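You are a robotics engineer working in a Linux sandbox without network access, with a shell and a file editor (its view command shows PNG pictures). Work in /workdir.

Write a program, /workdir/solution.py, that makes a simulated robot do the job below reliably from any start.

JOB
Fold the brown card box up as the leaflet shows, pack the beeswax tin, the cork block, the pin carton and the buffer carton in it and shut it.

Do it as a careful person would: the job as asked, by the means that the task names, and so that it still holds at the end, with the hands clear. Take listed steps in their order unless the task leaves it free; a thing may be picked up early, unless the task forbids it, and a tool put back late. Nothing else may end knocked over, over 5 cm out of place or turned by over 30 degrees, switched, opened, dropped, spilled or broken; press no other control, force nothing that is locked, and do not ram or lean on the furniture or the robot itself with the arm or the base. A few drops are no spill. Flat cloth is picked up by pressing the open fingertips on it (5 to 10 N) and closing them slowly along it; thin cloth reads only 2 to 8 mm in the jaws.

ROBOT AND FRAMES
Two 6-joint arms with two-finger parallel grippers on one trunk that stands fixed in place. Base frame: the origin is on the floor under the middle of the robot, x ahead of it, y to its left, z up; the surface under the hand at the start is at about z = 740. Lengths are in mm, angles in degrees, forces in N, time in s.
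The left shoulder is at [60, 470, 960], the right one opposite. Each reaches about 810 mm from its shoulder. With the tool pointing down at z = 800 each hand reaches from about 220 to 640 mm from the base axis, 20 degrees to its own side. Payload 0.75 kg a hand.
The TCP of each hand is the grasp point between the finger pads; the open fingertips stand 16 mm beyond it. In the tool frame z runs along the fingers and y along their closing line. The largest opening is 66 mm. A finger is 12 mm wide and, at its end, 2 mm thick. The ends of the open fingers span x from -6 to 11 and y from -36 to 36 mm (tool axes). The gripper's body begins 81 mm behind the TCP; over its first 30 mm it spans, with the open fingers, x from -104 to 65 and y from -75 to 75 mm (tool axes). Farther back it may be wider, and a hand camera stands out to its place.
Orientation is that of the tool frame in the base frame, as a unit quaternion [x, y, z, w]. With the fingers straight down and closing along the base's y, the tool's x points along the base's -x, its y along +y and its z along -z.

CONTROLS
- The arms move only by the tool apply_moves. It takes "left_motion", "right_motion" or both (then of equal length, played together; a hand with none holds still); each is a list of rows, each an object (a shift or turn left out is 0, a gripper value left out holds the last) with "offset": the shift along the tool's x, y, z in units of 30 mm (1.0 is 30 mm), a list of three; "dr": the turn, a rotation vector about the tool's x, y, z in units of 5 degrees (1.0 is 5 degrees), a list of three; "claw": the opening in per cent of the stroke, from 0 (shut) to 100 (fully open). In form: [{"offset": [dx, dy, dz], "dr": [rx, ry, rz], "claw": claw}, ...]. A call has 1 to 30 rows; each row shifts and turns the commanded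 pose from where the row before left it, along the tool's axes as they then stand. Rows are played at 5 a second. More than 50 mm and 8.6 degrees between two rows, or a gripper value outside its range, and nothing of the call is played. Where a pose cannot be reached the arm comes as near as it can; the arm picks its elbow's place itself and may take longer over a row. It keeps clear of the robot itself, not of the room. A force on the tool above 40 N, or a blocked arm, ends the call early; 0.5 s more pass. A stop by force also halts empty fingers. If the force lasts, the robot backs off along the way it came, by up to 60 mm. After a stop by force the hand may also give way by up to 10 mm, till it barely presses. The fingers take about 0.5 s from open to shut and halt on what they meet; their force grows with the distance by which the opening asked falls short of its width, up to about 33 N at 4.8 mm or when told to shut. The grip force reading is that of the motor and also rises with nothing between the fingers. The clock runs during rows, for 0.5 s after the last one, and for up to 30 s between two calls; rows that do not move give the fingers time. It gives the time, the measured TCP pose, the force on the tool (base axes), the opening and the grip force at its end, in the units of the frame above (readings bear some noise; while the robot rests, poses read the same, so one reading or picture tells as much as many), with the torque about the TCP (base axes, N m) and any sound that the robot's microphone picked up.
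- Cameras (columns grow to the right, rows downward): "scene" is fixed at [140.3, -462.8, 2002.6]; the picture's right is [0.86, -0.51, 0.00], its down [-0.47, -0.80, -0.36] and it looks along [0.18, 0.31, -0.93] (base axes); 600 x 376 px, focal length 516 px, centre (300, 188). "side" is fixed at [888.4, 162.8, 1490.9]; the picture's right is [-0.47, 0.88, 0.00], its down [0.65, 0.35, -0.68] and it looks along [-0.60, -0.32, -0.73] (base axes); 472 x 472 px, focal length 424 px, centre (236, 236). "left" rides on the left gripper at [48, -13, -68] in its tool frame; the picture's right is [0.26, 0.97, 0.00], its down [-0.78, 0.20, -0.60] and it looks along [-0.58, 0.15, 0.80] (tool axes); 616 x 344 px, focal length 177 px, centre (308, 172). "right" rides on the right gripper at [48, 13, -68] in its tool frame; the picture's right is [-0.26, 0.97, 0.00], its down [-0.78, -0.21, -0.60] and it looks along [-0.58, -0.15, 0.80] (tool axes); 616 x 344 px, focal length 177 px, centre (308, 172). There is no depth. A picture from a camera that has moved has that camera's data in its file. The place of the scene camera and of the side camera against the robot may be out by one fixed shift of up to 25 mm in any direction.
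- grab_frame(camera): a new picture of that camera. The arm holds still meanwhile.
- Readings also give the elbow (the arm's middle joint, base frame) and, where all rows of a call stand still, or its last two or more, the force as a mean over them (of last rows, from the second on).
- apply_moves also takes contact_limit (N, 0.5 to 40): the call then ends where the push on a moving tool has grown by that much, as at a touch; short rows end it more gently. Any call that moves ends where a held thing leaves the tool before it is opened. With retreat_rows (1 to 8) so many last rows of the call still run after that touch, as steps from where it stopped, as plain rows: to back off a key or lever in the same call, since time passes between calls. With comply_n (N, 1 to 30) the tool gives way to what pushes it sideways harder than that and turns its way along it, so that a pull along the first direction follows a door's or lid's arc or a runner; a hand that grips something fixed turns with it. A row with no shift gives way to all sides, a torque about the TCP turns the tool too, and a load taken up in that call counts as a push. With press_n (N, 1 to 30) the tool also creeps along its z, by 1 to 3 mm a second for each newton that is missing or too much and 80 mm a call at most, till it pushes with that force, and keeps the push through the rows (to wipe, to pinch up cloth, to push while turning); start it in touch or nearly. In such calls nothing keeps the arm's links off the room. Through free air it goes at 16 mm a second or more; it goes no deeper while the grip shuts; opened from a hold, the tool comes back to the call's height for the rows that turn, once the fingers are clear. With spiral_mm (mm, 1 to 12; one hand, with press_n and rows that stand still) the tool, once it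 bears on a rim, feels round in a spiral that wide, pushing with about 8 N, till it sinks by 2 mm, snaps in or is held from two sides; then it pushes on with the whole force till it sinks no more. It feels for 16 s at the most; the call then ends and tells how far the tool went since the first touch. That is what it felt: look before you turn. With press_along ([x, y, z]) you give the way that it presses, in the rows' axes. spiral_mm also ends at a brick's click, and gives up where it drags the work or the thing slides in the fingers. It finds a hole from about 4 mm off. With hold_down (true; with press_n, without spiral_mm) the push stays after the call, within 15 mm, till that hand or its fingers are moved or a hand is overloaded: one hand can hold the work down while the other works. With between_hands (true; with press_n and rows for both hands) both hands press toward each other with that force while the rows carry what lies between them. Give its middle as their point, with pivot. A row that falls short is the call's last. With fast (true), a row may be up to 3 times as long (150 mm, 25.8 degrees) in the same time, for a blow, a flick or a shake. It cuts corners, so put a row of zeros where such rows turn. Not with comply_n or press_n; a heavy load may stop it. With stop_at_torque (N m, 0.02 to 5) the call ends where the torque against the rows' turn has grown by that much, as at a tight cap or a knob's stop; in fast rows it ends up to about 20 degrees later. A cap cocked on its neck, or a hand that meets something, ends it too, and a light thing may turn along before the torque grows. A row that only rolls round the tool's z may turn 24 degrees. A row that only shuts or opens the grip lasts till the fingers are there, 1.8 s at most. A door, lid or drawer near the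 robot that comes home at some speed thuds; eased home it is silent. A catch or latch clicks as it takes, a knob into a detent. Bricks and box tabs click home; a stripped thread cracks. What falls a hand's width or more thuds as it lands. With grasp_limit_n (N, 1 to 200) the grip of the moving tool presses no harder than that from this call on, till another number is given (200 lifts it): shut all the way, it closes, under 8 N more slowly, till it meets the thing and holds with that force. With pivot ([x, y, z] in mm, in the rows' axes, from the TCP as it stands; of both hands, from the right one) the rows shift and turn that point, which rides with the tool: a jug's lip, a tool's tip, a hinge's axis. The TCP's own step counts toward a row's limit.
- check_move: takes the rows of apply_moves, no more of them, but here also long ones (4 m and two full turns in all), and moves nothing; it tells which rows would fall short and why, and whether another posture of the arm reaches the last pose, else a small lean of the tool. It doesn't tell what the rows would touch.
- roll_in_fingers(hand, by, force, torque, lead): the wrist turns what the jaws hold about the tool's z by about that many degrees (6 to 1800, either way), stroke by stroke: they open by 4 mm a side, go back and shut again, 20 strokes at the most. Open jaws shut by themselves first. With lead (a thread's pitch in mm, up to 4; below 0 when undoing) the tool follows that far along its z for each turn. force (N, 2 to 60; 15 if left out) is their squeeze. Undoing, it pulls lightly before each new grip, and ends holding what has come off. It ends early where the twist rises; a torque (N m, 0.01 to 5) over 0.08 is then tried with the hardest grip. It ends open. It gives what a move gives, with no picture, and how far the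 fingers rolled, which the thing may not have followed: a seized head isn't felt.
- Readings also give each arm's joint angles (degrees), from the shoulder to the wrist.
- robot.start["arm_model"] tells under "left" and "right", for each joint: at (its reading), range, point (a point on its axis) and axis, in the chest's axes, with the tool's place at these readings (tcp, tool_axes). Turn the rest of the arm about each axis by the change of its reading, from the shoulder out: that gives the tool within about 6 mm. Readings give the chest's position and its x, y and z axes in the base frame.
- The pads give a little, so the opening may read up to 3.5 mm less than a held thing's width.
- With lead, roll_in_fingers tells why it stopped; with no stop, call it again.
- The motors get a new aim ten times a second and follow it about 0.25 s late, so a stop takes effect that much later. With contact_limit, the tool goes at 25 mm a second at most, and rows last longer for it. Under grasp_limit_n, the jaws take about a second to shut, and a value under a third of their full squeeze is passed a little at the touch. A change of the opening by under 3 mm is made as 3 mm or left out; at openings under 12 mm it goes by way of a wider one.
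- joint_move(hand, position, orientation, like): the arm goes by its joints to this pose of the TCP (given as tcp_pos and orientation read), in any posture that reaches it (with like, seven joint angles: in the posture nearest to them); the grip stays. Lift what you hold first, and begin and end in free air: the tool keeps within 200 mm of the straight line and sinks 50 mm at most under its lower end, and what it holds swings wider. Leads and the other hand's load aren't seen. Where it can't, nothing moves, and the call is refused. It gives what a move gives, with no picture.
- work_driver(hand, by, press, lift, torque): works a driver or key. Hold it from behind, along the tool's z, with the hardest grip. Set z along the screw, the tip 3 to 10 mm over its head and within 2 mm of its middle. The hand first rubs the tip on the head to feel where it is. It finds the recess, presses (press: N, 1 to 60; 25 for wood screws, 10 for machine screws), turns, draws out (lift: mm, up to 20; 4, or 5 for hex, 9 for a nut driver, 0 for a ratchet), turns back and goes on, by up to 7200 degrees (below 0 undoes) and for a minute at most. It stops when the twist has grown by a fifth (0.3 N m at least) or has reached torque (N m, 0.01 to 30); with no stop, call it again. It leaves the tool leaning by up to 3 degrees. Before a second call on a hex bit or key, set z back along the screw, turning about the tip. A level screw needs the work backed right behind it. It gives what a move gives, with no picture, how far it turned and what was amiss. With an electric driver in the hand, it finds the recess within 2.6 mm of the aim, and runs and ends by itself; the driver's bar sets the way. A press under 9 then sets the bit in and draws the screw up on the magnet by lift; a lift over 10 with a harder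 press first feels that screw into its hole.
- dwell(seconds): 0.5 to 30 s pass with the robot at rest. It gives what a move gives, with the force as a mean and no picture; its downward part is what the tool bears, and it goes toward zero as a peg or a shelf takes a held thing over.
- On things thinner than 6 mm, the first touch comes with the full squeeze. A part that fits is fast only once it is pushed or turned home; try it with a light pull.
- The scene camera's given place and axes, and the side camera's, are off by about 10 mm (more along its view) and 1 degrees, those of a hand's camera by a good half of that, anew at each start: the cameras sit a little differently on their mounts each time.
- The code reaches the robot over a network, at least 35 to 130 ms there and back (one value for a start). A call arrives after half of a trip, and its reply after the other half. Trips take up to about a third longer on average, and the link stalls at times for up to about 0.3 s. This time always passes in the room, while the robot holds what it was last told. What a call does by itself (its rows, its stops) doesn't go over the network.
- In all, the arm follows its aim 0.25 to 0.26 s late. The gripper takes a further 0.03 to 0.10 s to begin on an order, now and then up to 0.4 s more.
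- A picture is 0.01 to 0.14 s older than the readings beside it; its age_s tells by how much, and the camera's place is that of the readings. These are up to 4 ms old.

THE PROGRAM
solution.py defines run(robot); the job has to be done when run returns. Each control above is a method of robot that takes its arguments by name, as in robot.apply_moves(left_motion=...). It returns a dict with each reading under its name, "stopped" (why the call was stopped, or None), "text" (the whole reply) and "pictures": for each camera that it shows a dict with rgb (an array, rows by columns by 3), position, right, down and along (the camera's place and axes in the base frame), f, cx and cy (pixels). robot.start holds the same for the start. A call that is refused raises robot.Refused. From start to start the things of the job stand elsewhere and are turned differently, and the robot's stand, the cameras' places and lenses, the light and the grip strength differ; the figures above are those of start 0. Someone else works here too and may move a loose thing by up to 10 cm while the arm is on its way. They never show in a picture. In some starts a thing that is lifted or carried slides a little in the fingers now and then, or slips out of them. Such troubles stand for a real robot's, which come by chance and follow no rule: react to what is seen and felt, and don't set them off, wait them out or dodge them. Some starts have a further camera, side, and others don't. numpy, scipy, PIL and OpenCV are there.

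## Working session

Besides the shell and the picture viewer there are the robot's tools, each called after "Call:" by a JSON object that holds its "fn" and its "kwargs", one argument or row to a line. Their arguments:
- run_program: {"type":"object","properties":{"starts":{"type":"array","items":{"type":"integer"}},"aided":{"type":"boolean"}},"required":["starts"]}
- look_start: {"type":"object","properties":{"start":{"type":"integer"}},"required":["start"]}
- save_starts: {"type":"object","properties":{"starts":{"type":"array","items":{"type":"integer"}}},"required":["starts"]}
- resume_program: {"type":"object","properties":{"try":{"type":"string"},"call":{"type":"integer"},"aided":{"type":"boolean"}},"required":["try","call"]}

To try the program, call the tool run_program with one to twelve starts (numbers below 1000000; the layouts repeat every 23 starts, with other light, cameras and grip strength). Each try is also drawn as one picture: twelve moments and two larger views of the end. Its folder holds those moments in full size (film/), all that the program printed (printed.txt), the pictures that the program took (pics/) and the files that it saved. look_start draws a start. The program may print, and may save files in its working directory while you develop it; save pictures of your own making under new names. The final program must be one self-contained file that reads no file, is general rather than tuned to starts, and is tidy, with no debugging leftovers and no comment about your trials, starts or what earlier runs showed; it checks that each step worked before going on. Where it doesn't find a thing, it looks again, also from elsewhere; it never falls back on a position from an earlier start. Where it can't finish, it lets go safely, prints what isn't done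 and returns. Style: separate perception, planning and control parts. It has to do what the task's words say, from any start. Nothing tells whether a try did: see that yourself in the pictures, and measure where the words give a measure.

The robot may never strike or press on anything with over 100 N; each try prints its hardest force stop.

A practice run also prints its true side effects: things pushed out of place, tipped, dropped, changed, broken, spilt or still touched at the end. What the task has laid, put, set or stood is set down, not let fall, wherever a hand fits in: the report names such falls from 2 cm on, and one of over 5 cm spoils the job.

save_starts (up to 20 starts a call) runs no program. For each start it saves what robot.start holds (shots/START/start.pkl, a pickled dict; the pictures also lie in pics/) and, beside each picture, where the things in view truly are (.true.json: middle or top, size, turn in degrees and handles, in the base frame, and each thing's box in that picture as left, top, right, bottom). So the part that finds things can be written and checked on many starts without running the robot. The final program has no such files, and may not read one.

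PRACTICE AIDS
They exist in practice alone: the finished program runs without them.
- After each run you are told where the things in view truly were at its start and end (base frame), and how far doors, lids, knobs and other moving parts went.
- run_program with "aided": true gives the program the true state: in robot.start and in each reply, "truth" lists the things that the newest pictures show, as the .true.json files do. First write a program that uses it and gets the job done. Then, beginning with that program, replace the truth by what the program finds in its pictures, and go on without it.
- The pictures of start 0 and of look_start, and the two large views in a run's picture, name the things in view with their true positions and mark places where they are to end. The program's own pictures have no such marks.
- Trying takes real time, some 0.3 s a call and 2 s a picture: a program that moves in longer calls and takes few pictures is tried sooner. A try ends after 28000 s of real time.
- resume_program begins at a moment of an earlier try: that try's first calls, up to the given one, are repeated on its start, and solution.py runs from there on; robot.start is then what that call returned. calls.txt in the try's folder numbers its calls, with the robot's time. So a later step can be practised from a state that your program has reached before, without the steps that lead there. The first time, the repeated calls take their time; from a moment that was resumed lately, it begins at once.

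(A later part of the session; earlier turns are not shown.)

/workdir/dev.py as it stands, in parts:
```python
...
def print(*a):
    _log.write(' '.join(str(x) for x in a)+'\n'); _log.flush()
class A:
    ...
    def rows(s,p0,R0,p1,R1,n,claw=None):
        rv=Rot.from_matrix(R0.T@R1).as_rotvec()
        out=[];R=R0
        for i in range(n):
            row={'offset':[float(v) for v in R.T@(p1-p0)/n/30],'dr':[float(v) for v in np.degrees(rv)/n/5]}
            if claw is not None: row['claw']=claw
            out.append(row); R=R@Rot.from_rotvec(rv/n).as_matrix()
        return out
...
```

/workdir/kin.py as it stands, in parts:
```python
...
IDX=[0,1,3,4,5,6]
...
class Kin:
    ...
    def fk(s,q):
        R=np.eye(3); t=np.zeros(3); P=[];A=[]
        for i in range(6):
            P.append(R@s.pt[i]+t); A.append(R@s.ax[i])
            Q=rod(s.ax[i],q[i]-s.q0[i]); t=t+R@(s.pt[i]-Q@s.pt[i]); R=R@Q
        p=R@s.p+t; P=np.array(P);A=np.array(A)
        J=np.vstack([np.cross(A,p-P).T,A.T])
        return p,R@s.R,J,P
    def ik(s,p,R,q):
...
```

Call:
{"fn": "run_program", "kwargs": {
  "starts": [7,19,2],
  "aided": true
}}

```text
start 7: the program ran to its end; ended at 67 s after 44 calls; force stops 1, the hardest at 44 N; side effects: none; picture: runs/009_start7/film.png
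truly, at the start (base frame, mm): brown card box middle [319.0, -68.0, 741.0], turned -92.0 degrees; beeswax tin middle [453.0, 238.0, 758.0], turned -112.0 degrees; brown card box inside top [321.0, -68.0, 743.0], turned -92.0 degrees; cork block middle [376.0, 269.0, 758.0], turned -104.0 degrees; pin carton middle [330.0, -309.0, 758.0], turned -7.0 degrees; buffer carton middle [327.0, -392.0, 758.0], turned 4.0 degrees; brown card box right back ear middle [398.0, -198.0, 741.0], turned to 0.0 degrees (shut 90.0, open 0.0); brown card box right side middle [315.0, -196.0, 741.0], turned to 0.0 degrees (shut 90.0, open 0.0); brown card box right lid wing middle [480.0, -190.0, 741.0], turned to 0.0 degrees (shut 90.0, open 0.0); brown card box left side middle [323.0, 60.0, 741.0], turned to 0.0 degrees (shut 90.0, open 0.0); brown card box back wall middle [403.0, -70.0, 741.0], turned to -0.0 degrees (shut 90.0, open 0.0); brown card box right front ear middle [230.0, -193.0, 741.0], turned to -0.0 degrees (shut 90.0, open 0.0); brown card box left back ear middle [406.0, 58.0, 741.0], turned to 0.0 degrees (shut 90.0, open 0.0); spare goods board middle [329.0, -357.0, 744.0], turned -2.0 degrees; brown card box left front ear middle [238.0, 63.0, 741.0], turned to -0.0 degrees (shut 90.0, open 0.0); brown card box lid middle [480.0, -73.0, 741.0], turned to -0.0 degrees (shut 90.0, open 0.0)
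truly, at the end (base frame, mm): brown card box middle [317.0, -70.0, 742.0], turned -92.0 degrees; beeswax tin middle [453.0, 238.0, 758.0], turned -112.0 degrees; brown card box inside top [318.0, -70.0, 743.0], turned -92.0 degrees; cork block middle [376.0, 269.0, 758.0], turned -104.0 degrees; pin carton middle [330.0, -309.0, 758.0], turned -7.0 degrees; buffer carton middle [327.0, -392.0, 758.0], turned 4.0 degrees; brown card box right side middle [313.0, -198.0, 742.0], turned to 0.3 degrees (shut 90.0, open 0.0); brown card box right back ear middle [395.0, -200.0, 742.0], turned to 0.3 degrees (shut 90.0, open 0.0); brown card box right front ear middle [227.0, -195.0, 742.0], turned to 0.0 degrees (shut 90.0, open 0.0); brown card box back wall middle [400.0, -72.0, 742.0], turned to 0.0 degrees (shut 90.0, open 0.0); brown card box front wall middle [233.0, -67.0, 742.0], turned to 0.1 degrees (shut 90.0, open 0.0); brown card box wall top middle [208.0, -67.0, 742.0], turned to -0.0 degrees (shut 90.0, open 0.0); finish goods board middle [409.0, 256.0, 744.0], turned -112.0 degrees; brown card box inner wall middle [184.0, -66.0, 742.0], turned to -0.0 degrees (shut 90.0, open 0.0); brown card box right lid wing middle [477.0, -193.0, 742.0], turned to 0.0 degrees (shut 90.0, open 0.0); brown card box lid middle [478.0, -75.0, 742.0], turned to -0.0 degrees (shut 90.0, open 0.0)
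truly, parts that move: brown card box right back ear turns from 90 (shut) to 0 (open) degrees: 0 at the start, 0 to 0.3 on the way, 0.3 at the end; brown card box right side turns from 90 (shut) to 0 (open) degrees: 0 at the start, 0 to 0.3 on the way, 0.3 at the end; brown card box right lid wing turns from 90 (shut) to 0 (open) degrees: 0 at the start, 0 to 0 on the way, 0 at the end; brown card box left side turns from 90 (shut) to 0 (open) degrees: 0 at the start, 0 to 0.1 on the way, 0.1 at the end; brown card box back wall turns from 90 (shut) to 0 (open) degrees: -0 at the start, -0 to 0.1 on the way, 0 at the end; brown card box right front ear turns from 90 (shut) to 0 (open) degrees: -0 at the start, -0 to -0 on the way, 0 at the end; brown card box left back ear turns from 90 (shut) to 0 (open) degrees: 0 at the start, 0 to 0.1 on the way, 0.1 at the end; brown card box left front ear turns from 90 (shut) to 0 (open) degrees: -0 at the start, -0 to -0 on the way, 0 at the end

start 19: the program ran to its end; ended at 68 s after 44 calls; force stops 2, the hardest at 43 N; side effects: none; picture: runs/009_start19/film.png
truly, at the start (base frame, mm): brown card box middle [401.0, 5.0, 741.0], turned -92.0 degrees; beeswax tin middle [466.0, 332.0, 758.0], turned 50.0 degrees; brown card box inside top [403.0, 5.0, 743.0], turned -92.0 degrees; cork block middle [530.0, 278.0, 758.0], turned 58.0 degrees; pin carton middle [435.0, -262.0, 758.0], turned 54.0 degrees; buffer carton middle [507.0, -305.0, 758.0], turned 65.0 degrees; brown card box left front ear middle [321.0, 136.0, 741.0], turned to -0.0 degrees (shut 90.0, open 0.0); brown card box left side middle [406.0, 133.0, 741.0], turned to 0.0 degrees (shut 90.0, open 0.0); brown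 card box right front ear middle [311.0, -120.0, 741.0], turned to -0.0 degrees (shut 90.0, open 0.0); brown card box front wall middle [318.0, 8.0, 741.0], turned to -0.0 degrees (shut 90.0, open 0.0); brown card box right side middle [397.0, -123.0, 741.0], turned to 0.0 degrees (shut 90.0, open 0.0); brown card box wall top middle [293.0, 9.0, 741.0], turned to -0.0 degrees (shut 90.0, open 0.0); brown card box inner wall middle [269.0, 10.0, 741.0], turned to -0.0 degrees (shut 90.0, open 0.0); brown card box left back ear middle [488.0, 130.0, 741.0], turned to 0.0 degrees (shut 90.0, open 0.0); brown card box right back ear middle [479.0, -126.0, 741.0], turned to 0.0 degrees (shut 90.0, open 0.0); brown card box back wall middle [484.0, 2.0, 741.0], turned to -0.0 degrees (shut 90.0, open 0.0)
truly, at the end (base frame, mm): brown card box middle [401.0, 6.0, 741.0], turned -92.0 degrees; beeswax tin middle [466.0, 332.0, 758.0], turned 50.0 degrees; brown card box inside top [403.0, 6.0, 743.0], turned -92.0 degrees; cork block middle [530.0, 278.0, 758.0], turned 58.0 degrees; pin carton middle [435.0, -262.0, 758.0], turned 54.0 degrees; buffer carton middle [507.0, -305.0, 758.0], turned 65.0 degrees; brown card box right side middle [397.0, -122.0, 742.0], turned to 0.2 degrees (shut 90.0, open 0.0); brown card box right back ear middle [479.0, -125.0, 742.0], turned to 0.3 degrees (shut 90.0, open 0.0); brown card box right front ear middle [311.0, -118.0, 742.0], turned to 0.1 degrees (shut 90.0, open 0.0); brown card box back wall middle [485.0, 3.0, 742.0], turned to 0.0 degrees (shut 90.0, open 0.0); brown card box front wall middle [318.0, 10.0, 742.0], turned to 0.1 degrees (shut 90.0, open 0.0); brown card box wall top middle [293.0, 10.0, 742.0],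 turned to -0.0 degrees (shut 90.0, open 0.0); brown card box left front ear middle [321.0, 138.0, 742.0], turned to 0.0 degrees (shut 90.0, open 0.0); brown card box right lid wing middle [561.0, -117.0, 742.0], turned to 0.0 degrees (shut 90.0, open 0.0); brown card box inner wall middle [269.0, 11.0, 742.0], turned to -0.0 degrees (shut 90.0, open 0.0); brown card box left side middle [406.0, 134.0, 742.0], turned to 0.2 degrees (shut 90.0, open 0.0)
truly, parts that move: brown card box left front ear turns from 90 (shut) to 0 (open) degrees: -0 at the start, -0 to -0 on the way, 0 at the end; brown card box left side turns from 90 (shut) to 0 (open) degrees: 0 at the start, 0 to 0.2 on the way, 0.2 at the end; brown card box right front ear turns from 90 (shut) to 0 (open) degrees: -0 at the start, -0 to 0.1 on the way, 0.1 at the end; brown card box front wall turns from 90 (shut) to 0 (open) degrees: -0 at the start, -0 to 0.1 on the way, 0.1 at the end; brown card box right side turns from 90 (shut) to 0 (open) degrees: 0 at the start, 0 to 0.2 on the way, 0.2 at the end; brown card box wall top turns from 90 (shut) to 0 (open) degrees: -0 at the start, -0 to -0 on the way, -0 at the end; brown card box inner wall turns from 90 (shut) to 0 (open) degrees: -0 at the start, -0 to -0 on the way, -0 at the end; brown card box left back ear turns from 90 (shut) to 0 (open) degrees: 0 at the start, 0 to 0.1 on the way, 0.1 at the end

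start 2: the program ran to its end; ended at 68 s after 44 calls; force stops 2, the hardest at 42 N; side effects: none; picture: runs/009_start2/film.png
truly, at the start (base frame, mm): brown card box middle [389.0, 21.0, 741.0], turned -96.0 degrees; beeswax tin middle [581.0, 278.0, 758.0], turned -77.0 degrees; brown card box inside top [391.0, 20.0, 743.0], turned -96.0 degrees; cork block middle [500.0, 260.0, 758.0], turned -69.0 degrees; pin carton middle [426.0, -344.0, 758.0], turned 138.0 degrees; buffer carton middle [477.0, -278.0, 758.0], turned 149.0 degrees; brown card box left front ear middle [317.0, 157.0, 741.0], turned to -0.0 degrees (shut 90.0, open 0.0); brown card box left side middle [402.0, 148.0, 741.0], turned to 0.0 degrees (shut 90.0, open 0.0); brown card box front wall middle [307.0, 29.0, 741.0], turned to -0.0 degrees (shut 90.0, open 0.0); brown card box wall top middle [282.0, 32.0, 741.0], turned to -0.0 degrees (shut 90.0, open 0.0); brown card box right side middle [376.0, -107.0, 741.0], turned to 0.0 degrees (shut 90.0, open 0.0); brown card box inner wall middle [258.0, 34.0, 741.0], turned to -0.0 degrees (shut 90.0, open 0.0); brown card box right back ear middle [459.0, -115.0, 741.0], turned to 0.0 degrees (shut 90.0, open 0.0); brown card box right front ear middle [291.0, -98.0, 741.0], turned to -0.0 degrees (shut 90.0, open 0.0); spare goods board middle [455.0, -306.0, 744.0], turned 143.0 degrees; brown card box left back ear middle [485.0, 139.0, 741.0], turned to 0.0 degrees (shut 90.0, open 0.0)
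truly, at the end (base frame, mm): brown card box middle [390.0, 25.0, 741.0], turned -96.0 degrees; beeswax tin middle [581.0, 278.0, 758.0], turned -77.0 degrees; brown card box inside top [392.0, 24.0, 743.0], turned -96.0 degrees; cork block middle [500.0, 260.0, 758.0], turned -69.0 degrees; pin carton middle [426.0, -344.0, 758.0], turned 138.0 degrees; buffer carton middle [477.0, -278.0, 758.0], turned 149.0 degrees; brown card box right side middle [377.0, -103.0, 742.0], turned to 0.2 degrees (shut 90.0, open 0.0); brown card box right front ear middle [292.0, -94.0, 742.0], turned to 0.1 degrees (shut 90.0, open 0.0); brown card box right back ear middle [459.0, -111.0, 742.0], turned to 0.4 degrees (shut 90.0, open 0.0); brown card box front wall middle [308.0, 33.0, 742.0], turned to 0.0 degrees (shut 90.0, open 0.0); brown card box back wall middle [473.0, 16.0, 742.0], turned to 0.0 degrees (shut 90.0, open 0.0); brown card box wall top middle [283.0, 36.0, 742.0], turned to -0.0 degrees (shut 90.0, open 0.0); brown card box left front ear middle [319.0, 161.0, 742.0], turned to 0.1 degrees (shut 90.0, open 0.0); brown card box inner wall middle [259.0, 38.0, 742.0], turned to -0.0 degrees (shut 90.0, open 0.0); brown card box left side middle [404.0, 152.0, 742.0], turned to 0.1 degrees (shut 90.0, open 0.0); brown card box right lid wing middle [541.0, -109.0, 742.0], turned to 0.1 degrees (shut 90.0, open 0.0)
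truly, parts that move: brown card box left front ear turns from 90 (shut) to 0 (open) degrees: -0 at the start, -0 to 0.1 on the way, 0.1 at the end; brown card box left side turns from 90 (shut) to 0 (open) degrees: 0 at the start, 0 to 0.1 on the way, 0.1 at the end; brown card box front wall turns from 90 (shut) to 0 (open) degrees: -0 at the start, -0 to -0 on the way, 0 at the end; brown card box wall top turns from 90 (shut) to 0 (open) degrees: -0 at the start, -0 to -0 on the way, -0 at the end; brown card box right side turns from 90 (shut) to 0 (open) degrees: 0 at the start, 0 to 0.2 on the way, 0.2 at the end; brown card box inner wall turns from 90 (shut) to 0 (open) degrees: -0 at the start, -0 to -0 on the way, -0 at the end; brown card box right back ear turns from 90 (shut) to 0 (open) degrees: 0 at the start, 0 to 0.4 on the way, 0.4 at the end; brown card box right front ear turns from 90 (shut) to 0 (open) degrees: -0 at the start, -0 to 0.1 on the way, 0.1 at the end
```

```bash
cd /workdir; cat > an2.py <<'E'
import pickle,sys,glob
from kin import *
np.set_printoptions(precision=2,suppress=True,linewidth=200)
for f in sorted(glob.glob('runs/*/rec.pkl'))[-3:]:
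 m,rec=pickle.load(open(f,'rb')); print(f)
 for h in('right','left'):
  K=Kin(m[h]); prev=None; rows=[]
  for r in rec:
    if h not in r['cmd']: continue
    x=r['r']; q=np.radians(np.array(x[h+'_joint angles'])[IDX])
    p,R,J,_=K.fk(q)
    pm=np.array(x[h+'_tcp_pos']); Rm=Rot.from_quat(x[h+'_orientation']).as_matrix()
    qm,_=K.ik(pm,Rm,q)
    qc,e=K.ik(*r['cmd'][h],q)
    tau=J[:3].T@np.array(x[h+'_wrist_force'])/1000+J[3:].T@np.array(x[h+'_moment'])
    if r['tag']=='free' and prev is not None: rows.append((np.degrees(qm-prev),np.degrees(qm-qc),tau))
    if r['tag'][:4] in('pres','near') and 'start7' in f: print(h[0],r['tag'],pm,np.array(x[h+'_wrist_force']),'dq',np.degrees(qm-qc),'tau',tau)
    prev=qm
  mv,dq,tau=map(np.array,zip(*rows))
  for nm,sg in(('+',1),('-',-1)):
    print(h,nm,'dq',np.array([dq[sg*mv[:,j]>0.3,j].mean() for j in range(6)]),'sd',np.array([dq[sg*mv[:,j]>0.3,j].std() for j in range(6)]),'tau',np.array([tau[sg*mv[:,j]>0.3,j].mean() for j in range(6)]))
E
python3 an2.py; ./L | head -30 | cut -c1-150 | grep -v '^#'
```

```text
runs/009_start19/rec.pkl
right + dq [-0.03  0.38 -0.05 -0.35 -0.15  0.02] sd [0.09 0.1  0.2  0.14 0.26 0.27] tau [-0.19 -0.01 -0.83 -0.06 -0.12  0.  ]
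right - dq [ 0.11  1.69  0.79 -0.16  0.27  0.23] sd [0.06 0.04 0.06 0.16 0.15 0.15] tau [-0.04  0.57  0.82  0.   -0.08 -0.  ]
left + dq [-0.21  0.26  0.03 -0.32 -0.18 -0.02] sd [0.06 0.06 0.11 0.19 0.17 0.19] tau [-0.15 -0.34 -0.46 -0.03  0.07 -0.  ]
left - dq [0.12 1.7  0.63 0.12 0.37 0.12] sd [0.05 0.09 0.1  0.18 0.15 0.24] tau [ 0.13  0.7   0.85 -0.05  0.    0.  ]
runs/009_start2/rec.pkl
right + dq [-0.15  0.36 -0.16 -0.29 -0.15 -0.04] sd [0.09 0.04 0.15 0.13 0.07 0.29] tau [-0.08 -0.22 -0.89 -0.05 -0.18 -0.01]
right - dq [-0.13  1.94  0.71  0.02  0.37  0.05] sd [0.2  0.07 0.14 0.28 0.24 0.33] tau [ 0.04  0.46  0.85  0.06 -0.03 -0.01]
left + dq [-0.07  0.1   0.02 -0.47 -0.15 -0.09] sd [0.1  0.06 0.26 0.17 0.13 0.23] tau [-0.07 -0.37 -0.75 -0.04 -0.06 -0.03]
left - dq [ 0.08  1.65  0.83 -0.08  0.41  0.42] sd [0.13 0.11 0.25 0.22 0.18 0.25] tau [ 0.18  0.56  0.56  0.02 -0.04  0.  ]
runs/009_start7/rec.pkl
r near [ 316.9 -145.7  757.1] [-3.  -2.7  7.6] dq [ 0.11 -0.08  0.18 -0.62  0.18  0.83] tau [ 0.34 -2.16  0.28  0.03  0.78  0.01]
r press [0, 0, -8] [ 317.2 -145.2  756.9] [-0.9 -2.7 15.1] dq [ 0.09 -0.65 -0.17  0.58  0.11 -0.07] tau [-0.27 -5.59 -2.04  0.26  0.47 -0.05]
r press [0, 0, -16] [ 317.2 -145.2  756.8] [-0.6 -0.7 21.1] dq [ 0.09 -1.27 -0.58  0.94  0.18 -0.11] tau [ 0.06 -8.38 -4.01  0.68  0.49  0.03]
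r press [0, 0, -24] [ 317.3 -145.2  756.7] [-0.4 -2.2 28.6] dq [ 0.07 -1.88 -1.    1.27  0.27 -0.13] tau [ -0.41 -11.28  -5.22   0.85   0.51   0.05]
r press [0, 6, -24] [ 317.4 -145.4  756.7] [-0.5 -5.6 32.3] dq [-1.26 -1.72 -0.62  0.28  0.15  0.34] tau [ -1.23 -12.39  -5.04   0.73   0.47   0.02]
r press [0, -6, -24] [ 317.4 -145.6  756.6] [-2.4  4.2 31.5] dq [ 1.46 -2.06 -1.49  0.98  0.41  0.67] tau [  1.85 -13.16  -7.22   1.47   1.     0.1 ]
r press [6, 0, -24] [ 318.7 -143.   759.2] [-0.7 -0.1  1.3] dq [ 2.04 -1.97 -0.77  0.65  1.51  0.66] tau [ 0.19 -0.43 -0.04  0.05  0.14  0.01]
r press [-6, 0, -24] [ 315.7 -145.3  756.8] [ 7.2  0.8 21.4] dq [-1.65 -2.1  -1.41  1.23 -0.81 -0.3 ] tau [ -2.3  -10.18  -7.34   0.97  -1.42   0.08]
r press [0, 0, -24] [ 315.7 -145.5  756.6] [-1.4 -0.1 29.9] dq [ 0.11 -1.9  -0.99  0.8   0.65  0.08] tau [  0.47 -11.92  -5.79   1.09   0.83   0.07]
r press [0, 0, -12] [ 315.7 -145.3  756.9] [-1.8 -2.3 17.2] dq [ 0.12 -1.   -0.3   0.74  0.43 -0.45] tau [ 0.01 -6.4  -2.34  0.48  0.65  0.06]
right + dq [ 0.02  0.27 -0.1  -0.46 -0.21  0.12] sd [0.08 0.06 0.06 0.28 0.11 0.28] tau [-0.1  -0.31 -0.79 -0.04 -0.1   0.  ]
right - dq [ 0.13  1.67  0.8  -0.04  0.26  0.46] sd [0.08 0.11 0.26 0.25 0.13 0.29] tau [ 0.    0.6   0.91 -0.   -0.06  0.  ]
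l near [317.3  12.5 756.5] [-4.2  6.   9.5] dq [-0.12 -0.23  0.55 -0.14  0.37  0.27] tau [ 0.45 -3.31  0.36  0.09  1.09  0.  ]
l press [0, 0, -8] [317.9  11.5 756.4] [-0.4  3.5 16.1] dq [-0.1  -0.91 -0.19  0.22 -0.13  0.13] tau [-0.66 -7.76 -3.28  0.35 -0.17 -0.01]
l press [0, 0, -16] [317.9  11.6 756.3] [ 0.4 -1.6 17.6] dq [-0.13 -1.67 -0.85  0.43 -0.33  0.28] tau [ 0.26 -9.71 -5.75  0.75 -1.06 -0.05]
l press [0, 0, -24] [318.   11.5 756.2] [ 1.7 -1.9 27.1] dq [-0.17 -2.42 -1.49  0.86 -0.61  0.19] tau [ -0.23 -14.69  -8.61   1.08  -1.48   0.01]
l press [0, 6, -24] [318.   11.8 756.3] [  2.3 -10.   26.1] dq [ 1.09 -2.62 -1.99  1.63 -1.06  0.08] tau [  1.44 -15.92 -11.39   1.76  -2.6    0.06]
l press [0, -6, -24] [318.   11.7 756.2] [-0.3  6.4 30. ] dq [-1.53 -2.2  -1.1   0.14  0.24  0.59] tau [ -1.52 -14.55  -6.28   0.73  -0.45   0.09]
l press [6, 0, -24] [318.2  11.6 756.2] [-7.2  2.7 34.4] dq [ 2.26 -2.29 -1.15  1.19  0.62  0.43] tau [  2.65 -16.55  -7.05   1.54   0.37   0.1 ]
l press [-6, 0, -24] [316.5  12.6 756.3] [ 8.2 -2.6 26.3] dq [-2.7  -2.6  -1.83  0.7  -1.13  0.32] tau [ -3.24 -15.46 -10.38   0.89  -3.     0.08]
l press [0, 0, -24] [316.7  12.5 756.2] [ 0.1  4.2 36.6] dq [-0.23 -2.5  -1.36  1.18 -0.21  0.05] tau [ -1.05 -18.35  -8.86   1.09  -0.88   0.02]
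l press [0, 0, -12] [316.5  12.4 756.3] [-3.9  7.2 22.6] dq [-0.13 -1.31 -0.59  0.23  0.41  0.51] tau [ -0.08 -10.16  -3.18   0.51   0.46   0.04]
left + dq [-0.11  0.26 -0.11 -0.33 -0.21  0.05] sd [0.1  0.15 0.17 0.34 0.16 0.14] tau [-0.2  -0.51 -0.82 -0.01 -0.05 -0.02]
left - dq [0.02 1.68 0.7  0.17 0.33 0.21] sd [0.08 0.08 0.22 0.29 0.28 0.35] tau [ 0.04  0.57  0.93 -0.02 -0.03 -0.  ]
left [ -3.3   2.4 -12.7] time: 2.0
left_tcp_pos: [336.7, 112.4, 847.3]
left_orientation: [0.0, 0.979, -0.205, -0.013]
left_wrist_force: [4.1, -2.5, -1.3]
left_moment: [0.04, 0.07, -0.07]
left_grip_width: 66.0
left_grasp_force: 0.0
left_joint angles: [44.6, 20.8, 0.0, 108.3, 29.2, 38.5, 23.4]
left_elbow: [176.0, 356.2, 1219.0]
right_tcp_pos: [367.5, -197.9, 1006.4]
right_orientation: [-0.001, 1.0, -0.005, -0.005]
right_wrist_force: [0.1, -0.6, -0.2]
right_moment: [0.01, -0.02, -0.01]
right_grip_width: 66.0
right_grasp_force: 0.0
right_joint angles: [41.5, 11.1, 0.0, 86.0, 0.0, 83.8, 41.4]
right_elbow: [146.9, -392.9, 1242.9]
chest position: [0.0, 0.1, 960.0]
chest axes: [[1.0, 0.0, 0.0], [0.0, 1.0, 0.0], [0.0, 0.0, 1.0]]
right [-0.4 -1.4 -2.1] 
```

```bash
cd /workdir && ls && cat dev.py && cat kin.py && cat mont.py && cat L
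```

```text
L
__pycache__
an1.py
an2.py
avg.npy
avg.py
dev.py
geo0.py
kin.py
mont.py
pics
rect.py
runs
shots
solution.py
start0
t1.py
v
import numpy as np, json, pickle
from scipy.spatial.transform import Rotation as Rot
np.set_printoptions(precision=1,suppress=True,linewidth=200)
H=('left','right')
def unit(v):
    v=np.asarray(v,float); return v/np.linalg.norm(v)
def frame(z,y):
    z=unit(z); y=np.asarray(y,float); y=unit(y-z*(y@z)); return np.column_stack([np.cross(y,z),y,z])
def rotz(d): return Rot.from_euler('z',d,degrees=True).as_matrix()
def roty(d): return Rot.from_euler('y',d,degrees=True).as_matrix()
def rotx(d): return Rot.from_euler('x',d,degrees=True).as_matrix()
D=frame([0,0,-1],[0,1,0])
SHORT={'left side':'LS','right side':'RS','left front ear':'LFE','right front ear':'RFE','left back ear':'LBE','right back ear':'RBE','front wall':'FW','wall top':'WT','inner wall':'IW','back wall':'BW','lid':'LID','lid flap':'FLAP','left lid wing':'LW','right lid wing':'RW'}
_log=open('log.txt','w')
def print(*a):
    _log.write(' '.join(str(x) for x in a)+'\n'); _log.flush()
class A:
    def __init__(s,robot):
        s.r=robot; s.last=robot.start; s.T={}; s.n=0; s.rec=[]
        s.cmd={h:s.pose(h) for h in H}
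        s.upd(s.last)
    def upd(s,r):
        s.now={t['name']:t for t in r.get('truth',[])}
        s.T.update(s.now)
    def state(s):
        b=s.now.get('brown card box')
        o='box %g,%g,%g y%g t%g '%(*b['centre'],b['yaw']+90,b['tilt']) if b else ''
        return o+' '.join('%s=%g'%(v,s.now['brown card box '+k]['now']) for k,v in SHORT.items() if 'brown card box '+k in s.now and abs(s.now['brown card box '+k]['now'])>0.4)
    def box(s):
        b=s.T['brown card box']; return np.array([b['centre'][0],b['centre'][1],740.]),rotz(b['yaw']+90)
    def pose(s,h):
        return np.array(s.last[h+'_tcp_pos']),Rot.from_quat(s.last[h+'_orientation']).as_matrix()
    def count(s,p0,R0,p1,R1,step,ang):
        return int(max(1,np.ceil(np.linalg.norm(p1-p0)/step),np.ceil(np.degrees(Rot.from_matrix(R0.T@R1).magnitude())/ang)))
    def rows(s,p0,R0,p1,R1,n,claw=None):
        rv=Rot.from_matrix(R0.T@R1).as_rotvec()
        out=[];R=R0
        for i in range(n):
            row={'offset':[float(v) for v in R.T@(p1-p0)/n/30],'dr':[float(v) for v in np.degrees(rv)/n/5]}
            if claw is not None: row['claw']=claw
            out.append(row); R=R@Rot.from_rotvec(rv/n).as_matrix()
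        return out
    def go(s,left=None,right=None,step=40,ang=8,tag='',**kw):
        """each target: (tip position, R[, claw]); tip = TCP+16 z"""
        tg={h:t for h,t in zip(H,(left,right)) if t is not None}
        goal={h:(np.array(t[0],float)-16*t[1][:,2],t[1]) for h,t in tg.items()}
        n=max(s.count(*s.cmd[h],*goal[h],step,ang) for h in tg)
        rows={h:s.rows(*s.cmd[h],*goal[h],n,tg[h][2] if len(tg[h])>2 else None) for h in tg}
        for i in range(0,n,30):
            s.last=s.r.apply_moves(**{h+'_motion':rows[h][i:i+30] for h in tg},**kw); s.n+=1
        s.upd(s.last)
        o='#%d %s t%.1f'%(s.n,tag,s.last['time'])
        for h in tg:
            s.cmd[h]=goal[h]
            q,Q=s.pose(h); p,R=goal[h]
            tip=q+16*Q[:,2]
            o+=' %s tip%s err%s F%s w%.0f'%(h[0],tip,tip-tg[h][0],np.array(s.last[h+'_wrist_force']),s.last[h+'_grip_width'])
            if s.last['stopped']: s.cmd[h]=(q,Q)
        s.rec.append(dict(tag=tag,cmd={h:goal[h] for h in tg},r={k:v for k,v in s.last.items() if k not in('pictures','text')})); pickle.dump((s.r.start['arm_model'],s.rec),open('rec.pkl','wb'))
        extra=[l for l in s.last['text'].split('\n') if not l.startswith(('left','right','time','chest'))]
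        print(o,'|',s.state(),s.last['stopped'] or '',*extra)
    def known(s): pass
    def pic(s,*cams):
        for c in cams:
            r=s.r.grab_frame(camera=c); s.upd(r); s.n+=1
            print('#%d pic'%s.n,c,s.state())
        return r['pictures'][c]
import numpy as np
from scipy.spatial.transform import Rotation as Rot
IDX=[0,1,3,4,5,6]
def rod(a,t):
    K=np.array([[0,-a[2],a[1]],[a[2],0,-a[0]],[-a[1],a[0],0]]); return np.eye(3)+np.sin(t)*K+(1-np.cos(t))*K@K
class Kin:
    def __init__(s,m,chest=(0,0,960)):
        s.q0=np.radians(np.array(m['at'])[IDX]); s.lim=np.radians(np.array(m['range'])[IDX])
        s.pt=np.array(m['point'])[IDX]+chest; ax=np.array(m['axis'])[IDX]; s.ax=ax/np.linalg.norm(ax,axis=1)[:,None]
        s.p=np.array(m['tcp'])+chest; s.R=Rot.from_matrix(np.array(m['tool_axes']).T).as_matrix()
    def fk(s,q):
        R=np.eye(3); t=np.zeros(3); P=[];A=[]
        for i in range(6):
            P.append(R@s.pt[i]+t); A.append(R@s.ax[i])
            Q=rod(s.ax[i],q[i]-s.q0[i]); t=t+R@(s.pt[i]-Q@s.pt[i]); R=R@Q
        p=R@s.p+t; P=np.array(P);A=np.array(A)
        J=np.vstack([np.cross(A,p-P).T,A.T])
        return p,R@s.R,J,P
    def ik(s,p,R,q):
        q=np.array(q,float)
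        for it in range(60):
            p1,R1,J,_=s.fk(q)
            e=np.r_[p-p1,200*Rot.from_matrix(R@R1.T).as_rotvec()]
            if np.linalg.norm(e)<0.01: break
            Jw=J*np.array([1,1,1,200,200,200])[:,None]
            dq=np.linalg.solve(Jw.T@Jw+25*np.eye(6),Jw.T@e)
            q=np.clip(q+dq/max(1,np.abs(dq).max()/0.3),s.lim[:,0],s.lim[:,1])
        return q,np.linalg.norm(e)
import sys,cv2,glob,numpy as np
# usage: mont.py run out cols scale name... ; name = prefix of pic e.g. 003_right or index list
run=sorted(glob.glob('runs/%s*'%sys.argv[1]))[-1]; cols=int(sys.argv[2]); sc=float(sys.argv[3])
fs=[]
for n in sys.argv[4:]:
    crop=None
    if '@' in n: n,c=n.split('@'); crop=[int(v) for v in c.split(',')]
    for f in sorted(glob.glob(f'{run}/pics/{n}*.png')+glob.glob(f'{run}/{n}*.png')): fs.append((f,crop))
ims=[]
for f,crop in fs:
    im=cv2.imread(f)
    if crop: im=im[crop[1]:crop[3],crop[0]:crop[2]]
    im=cv2.resize(im,None,fx=sc,fy=sc,interpolation=cv2.INTER_CUBIC if sc>1 else cv2.INTER_AREA)
    cv2.putText(im,f.split('/')[-1][:-4],(3,14),0,0.5,(0,0,255),1); ims.append(im)
h=max(i.shape[0] for i in ims); w=max(i.shape[1] for i in ims)
ims=[cv2.copyMakeBorder(i,0,h-i.shape[0],0,w-i.shape[1],0) for i in ims]
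while len(ims)%cols: ims.append(np.zeros_like(ims[0]))
cv2.imwrite('v/a.png',np.vstack([np.hstack(ims[i:i+cols]) for i in range(0,len(ims),cols)])); print(len(fs),'pics')
#!/bin/bash
d=$(ls -d /workdir/runs/${1:-}* | tail -1); cat $d/log.txt
```

```bash
cd /workdir && ls shots/0 shots/0/* && cat shots/0/pics/*scene*.true.json | head -150
```

```text
shots/0/start.pkl

shots/0:
pics
start.pkl

shots/0/pics:
000_left.json
000_left.png
000_left.true.json
000_right.json
000_right.png
000_right.true.json
000_scene.json
000_scene.png
000_scene.true.json
000_side.json
000_side.png
000_side.true.json
{"time_s": 0.0, "things": [{"name": "brown card box", "centre": [328.0, -99.0, 741.0], "size": [213.0, 123.0, 3.0], "yaw": -83.0, "tilt": 0, "foot_top_z": [740.0, 743.0], "box": [260, 168, 349, 260]}, {"name": "beeswax tin", "centre": [407.0, 185.0, 758.0], "size": [51.0, 51.0, 18.0], "yaw": -88.0, "tilt": 0, "foot_top_z": [749.0, 767.0], "box": [267, 102, 284, 121]}, {"name": "brown card box inside", "top": [329.0, -99.0, 743.0], "size": [186.0, 86.0], "yaw": -83.0}, {"name": "cork block", "centre": [324.0, 183.0, 758.0], "size": [56.0, 36.0, 18.0], "yaw": -80.0, "tilt": 0, "foot_top_z": [749.0, 767.0], "box": [237, 118, 260, 138]}, {"name": "pin carton", "centre": [322.0, -381.0, 758.0], "size": [56.0, 36.0, 18.0], "yaw": 95.0, "tilt": 0, "foot_top_z": [749.0, 767.0], "box": [353, 294, 378, 323]}, {"name": "buffer carton", "centre": [404.0, -366.0, 758.0], "size": [56.0, 36.0, 18.0], "yaw": 106.0, "tilt": 0, "foot_top_z": [749.0, 767.0], "box": [375, 272, 403, 299]}, {"name": "brown card box right back ear", "centre": [424.0, -216.0, 741.0], "handles": [[442.0, -210.0, 741.0]], "moves": "turns", "axis": [0.11, -0.99, 0.0], "pivot": [400.0, -220.0, 741.0], "now": 0.0, "shut_open":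 [90.0, 0.0]}, {"name": "brown card box right side", "centre": [342.0, -226.0, 741.0], "moves": "turns", "axis": [-0.99, -0.11, 0.0], "pivot": [340.0, -205.0, 741.0], "now": 0.0, "shut_open": [90.0, 0.0], "box": [311, 231, 357, 272]}, {"name": "spare goods board", "centre": [369.0, -373.0, 744.0], "size": [120.0, 180.0, 9.0], "yaw": 100.0, "tilt": 0, "foot_top_z": [740.0, 749.0], "box": [347, 256, 422, 341]}, {"name": "brown card box right lid wing", "centre": [504.0, -197.0, 741.0], "handles": [[515.0, -207.0, 741.0]], "moves": "turns", "axis": [-0.99, -0.11, 0.0], "pivot": [500.0, -182.0, 741.0], "now": 0.0, "shut_open": [90.0, 0.0]}, {"name": "brown card box right front ear", "centre": [257.0, -236.0, 741.0], "handles": [[236.0, -234.0, 741.0]], "moves": "turns", "axis": [-0.11, 0.99, 0.0], "pivot": [285.0, -233.0, 741.0], "now": -0.0, "shut_open": [90.0, 0.0], "box": [294, 260, 322, 282]}, {"name": "brown card box back wall", "centre": [410.0, -89.0, 741.0], "moves": "turns", "axis": [0.11, -0.99, 0.0], "pivot": [389.0, -92.0, 741.0], "now": -0.0, "shut_open": [90.0, 0.0], "box": [298, 159, 358, 229]}, {"name": "brown card box left side", "centre": [313.0, 29.0, 741.0], "moves": "turns", "axis": [0.99, 0.11, 0.0], "pivot": [316.0, 7.0, 741.0], "now": 0.0, "shut_open": [90.0, 0.0], "box": [251, 157, 296, 195]}, {"name": "brown card box left front ear", "centre": [228.0, 19.0, 741.0], "handles": [[209.0, 8.0, 741.0]], "moves": "turns", "axis": [-0.11, 0.99, 0.0], "pivot": [255.0, 23.0, 741.0], "now": -0.0, "shut_open": [90.0, 0.0], "box": [236, 183, 260, 206]}, {"name": "brown card box lid", "centre": [488.0, -80.0, 741.0], "moves": "turns", "axis": [0.11, -0.99, 0.0], "pivot": [432.0, -87.0, 741.0], "now": -0.0, "shut_open": [90.0, 0.0], "box": [312, 137, 388, 214]},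 {"name": "brown card box front wall", "centre": [245.0, -108.0, 741.0], "moves": "turns", "axis": [-0.11, 0.99, 0.0], "pivot": [267.0, -106.0, 741.0], "now": -0.0, "shut_open": [90.0, 0.0], "box": [246, 195, 310, 271]}]}
```

View /workdir/start0/pics/000_scene.png

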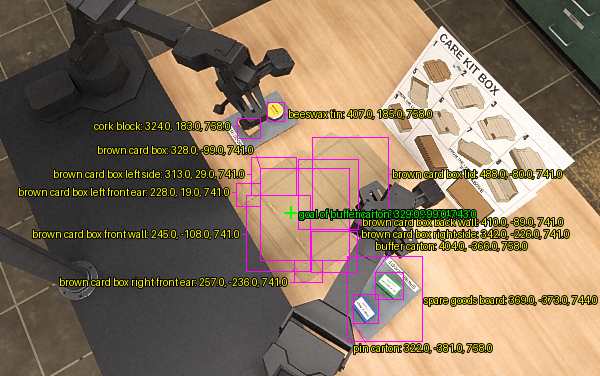

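View /workdir/start0/pics/000_side.png

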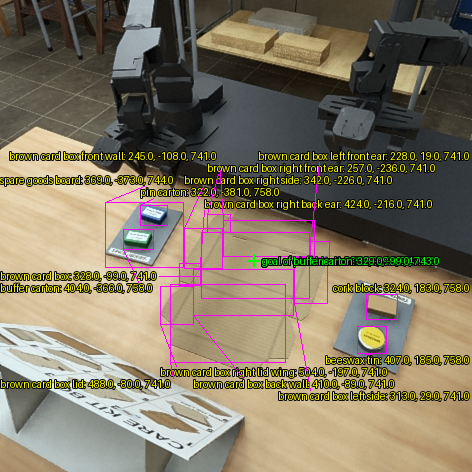

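```bash
cd /workdir && cat solution.py && ls runs && python3 -c "
import pickle,json,numpy as np
for i in range(23):
    s=pickle.load(open(f'shots/{i}/start.pkl','rb'))
    T={}
    import glob
    for f in glob.glob(f'shots/{i}/pics/*.true.json'):
        for t in json.load(open(f))['things']: T[t['name']]=t
    b=T['brown card box']
    print(i,b['centre'][:2],b['yaw']+90,[ (k,T[k]['centre'][:2],T[k].get('yaw')) for k in T if 'board' in k or 'leaf' in k], list(s['pictures']))
print(s['arm_model']['left'])
"
```

```text
import sys; sys.path.insert(0,'/workdir')
from dev import *
from kin import *
def run(robot):
    a=A(robot)
    rng=np.random.default_rng(0)
    K={h:Kin(robot.start['arm_model'][h]) for h in H}
    q={}
    for h,sg in(('left',1),('right',-1)):
        R=rotx(-25*sg)@D
        p=np.array([340,sg*110,860.])
        a.last=robot.joint_move(hand=h,position=list(p),orientation=list(Rot.from_matrix(R).as_quat())); a.cmd[h]=(p,R)
        print(h,a.pose(h)[0]-p,a.last['text'] if h=='left' else '')
        q[h]=K[h].ik(p,R,K[h].q0)[0]
    for i in range(16):
        t={}
        for h in H:
            p,R,_,_=K[h].fk(q[h]+np.radians(rng.uniform(-1,1,6)*[2,2,2,4,4,4]))
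            t[h]=(p+16*R[:,2],R,0)
        a.go(**t,step=10 if i<8 else 40,ang=2 if i<8 else 8,tag='free')
    c,B=a.box()
    for h,sg in(('left',1),('right',-1)):
        R=rotx(-25*sg)@D
        P=c+[0,sg*70,0]
        o='left' if h=='right' else 'right'
        a.go(**{o:([340,-sg*200,900],D)})
        a.go(**{h:(P+[0,0,30],R)})
        a.go(**{h:(P+[0,0,3],R)},step=5,tag='near')
        k=K[h]; q0=k.ik(P+[0,0,3]-16*R[:,2],R,q[h])[0]
        J=k.fk(q0)[2].copy(); J[:3]+=np.cross(J[3:].T,16*R[:,2]).T
        for F in([0,0,-8],[0,0,-16],[0,0,-24],[0,6,-24],[0,-6,-24],[6,0,-24],[-6,0,-24],[0,0,-24],[0,0,-12]):
            dq=J[:3].T@np.array(F)/1000/np.array([66,300,250,50,50,20])
            p,R1,_,_=k.fk(q0+dq)
            a.go(**{h:(p+16*R1[:,2],R1)},step=4,tag='press %s'%F)
        a.go(**{h:(P+[0,0,100],R)})
003_start0
004_start18
005_start18
006_start18
007_start18
008_start18
009_start19
009_start2
009_start7
0 [328.0, -99.0] 7.0 [('spare goods board', [369.0, -373.0], 100.0)] ['scene', 'right', 'left', 'side']
1 [257.0, -84.0] -25.0 [('spare goods board', [415.0, -395.0], -129.0), ('finish goods board', [427.0, 207.0], -47.0)] ['scene', 'right', 'left', 'side']
2 [389.0, 21.0] -6.0 [('spare goods board', [455.0, -306.0], 143.0)] ['scene', 'right', 'left', 'side']
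3 [317.0, -69.0] -16.0 [('spare goods board', [413.0, -366.0], 28.0)] ['scene', 'right', 'left', 'side']
4 [364.0, -168.0] 2.0 [('finish goods board', [379.0, 168.0], -60.0)] ['scene', 'right', 'left', 'side']
5 [261.0, -46.0] -9.0 [('spare goods board', [396.0, -355.0], -115.0)] ['scene', 'right', 'left', 'side']
6 [269.0, -83.0] -11.0 [('finish goods board', [389.0, 181.0], -144.0)] ['scene', 'right', 'left', 'side']
7 [319.0, -68.0] -2.0 [('spare goods board', [329.0, -357.0], -2.0)] ['scene', 'right', 'left', 'side']
8 [290.0, 7.0] -13.0 [('spare goods board', [415.0, -263.0], -105.0), ('finish goods board', [387.0, 275.0], -124.0)] ['scene', 'right', 'left', 'side']
9 [337.0, -117.0] 9.0 [('finish goods board', [443.0, 218.0], 15.0)] ['scene', 'right', 'left', 'side']
10 [280.0, -70.0] 26.0 [('spare goods board', [393.0, -348.0], -72.0), ('finish goods board', [431.0, 260.0], 116.0)] ['scene', 'right', 'left', 'side']
11 [370.0, 13.0] 23.0 [('spare goods board', [518.0, -239.0], 40.0)] ['scene', 'right', 'left', 'side']
12 [367.0, -39.0] -22.0 [('spare goods board', [357.0, -324.0], -44.0)] ['scene', 'right', 'left', 'side']
13 [313.0, -140.0] 30.0 [('spare goods board', [337.0, -388.0], 78.0), ('finish goods board', [412.0, 153.0], -103.0)] ['scene', 'right', 'left', 'side']
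14 [322.0, -123.0] 8.0 [('spare goods board', [404.0, -361.0], -72.0), ('finish goods board', [355.0, 212.0], 2.0)] ['scene', 'right', 'left', 'side']
15 [314.0, -58.0] 20.0 [('spare goods board', [387.0, -395.0], -53.0), ('finish goods board', [394.0, 194.0], -84.0)] ['scene', 'right', 'left', 'side']
16 [361.0, -98.0] 20.0 [('spare goods board', [376.0, -367.0], 177.0)] ['scene', 'right', 'left', 'side']
17 [394.0, -70.0] 19.0 [('spare goods board', [498.0, -310.0], -14.0)] ['scene', 'right', 'left', 'side']
18 [319.0, -54.0] 5.0 [('finish goods board', [360.0, 216.0], 134.0)] ['scene', 'right', 'left', 'side']
19 [401.0, 5.0] -2.0 [] ['scene', 'right', 'left', 'side']
20 [342.0, 4.0] 26.0 [('finish goods board', [422.0, 313.0], 144.0)] ['scene', 'right', 'left', 'side']
21 [281.0, -66.0] 20.0 [('spare goods board', [303.0, -349.0], -167.0), ('finish goods board', [336.0, 227.0], -87.0)] ['scene', 'right', 'left', 'side']
22 [354.0, 11.0] -29.0 [('spare goods board', [338.0, -265.0], -91.0)] ['scene', 'right', 'left', 'side']
{'at': [41.42, 10.48, 0.0, 83.38, -0.04, 87.02, 41.16], 'range': [[-175.0, 175.0], [-104.0, 70.0], [0.0, 0.0], [2.0, 178.0], [-175.0, 175.0], [-105.0, 126.0], [-175.0, 175.0]], 'point': [[60.0, 470.0, -48.0], [60.0, 470.0, 0.0], [60.0, 470.0, 0.0], [144.8, 395.2, 284.2], [294.5, 263.1, 270.7], [369.3, 197.1, 264.0], [368.1, 198.2, 159.2]], 'axis': [[0.0, 0.0, -1.0], [0.6616, 0.7499, 0.0], [0.0, 0.0, 0.0], [0.6616, 0.7499, 0.0], [-0.7482, 0.6601, 0.0673], [0.6616, 0.7498, 0.0007], [0.011, -0.0107, 0.9999]], 'slides': [False, False, False, False, False, False, False], 'tcp': [367.1, 199.3, 64.3], 'tool_axes': [[-0.9999, 0.0038, 0.0103], [0.0039, 0.9999, 0.0106], [-0.0102, 0.0106, -0.9999]]}
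```

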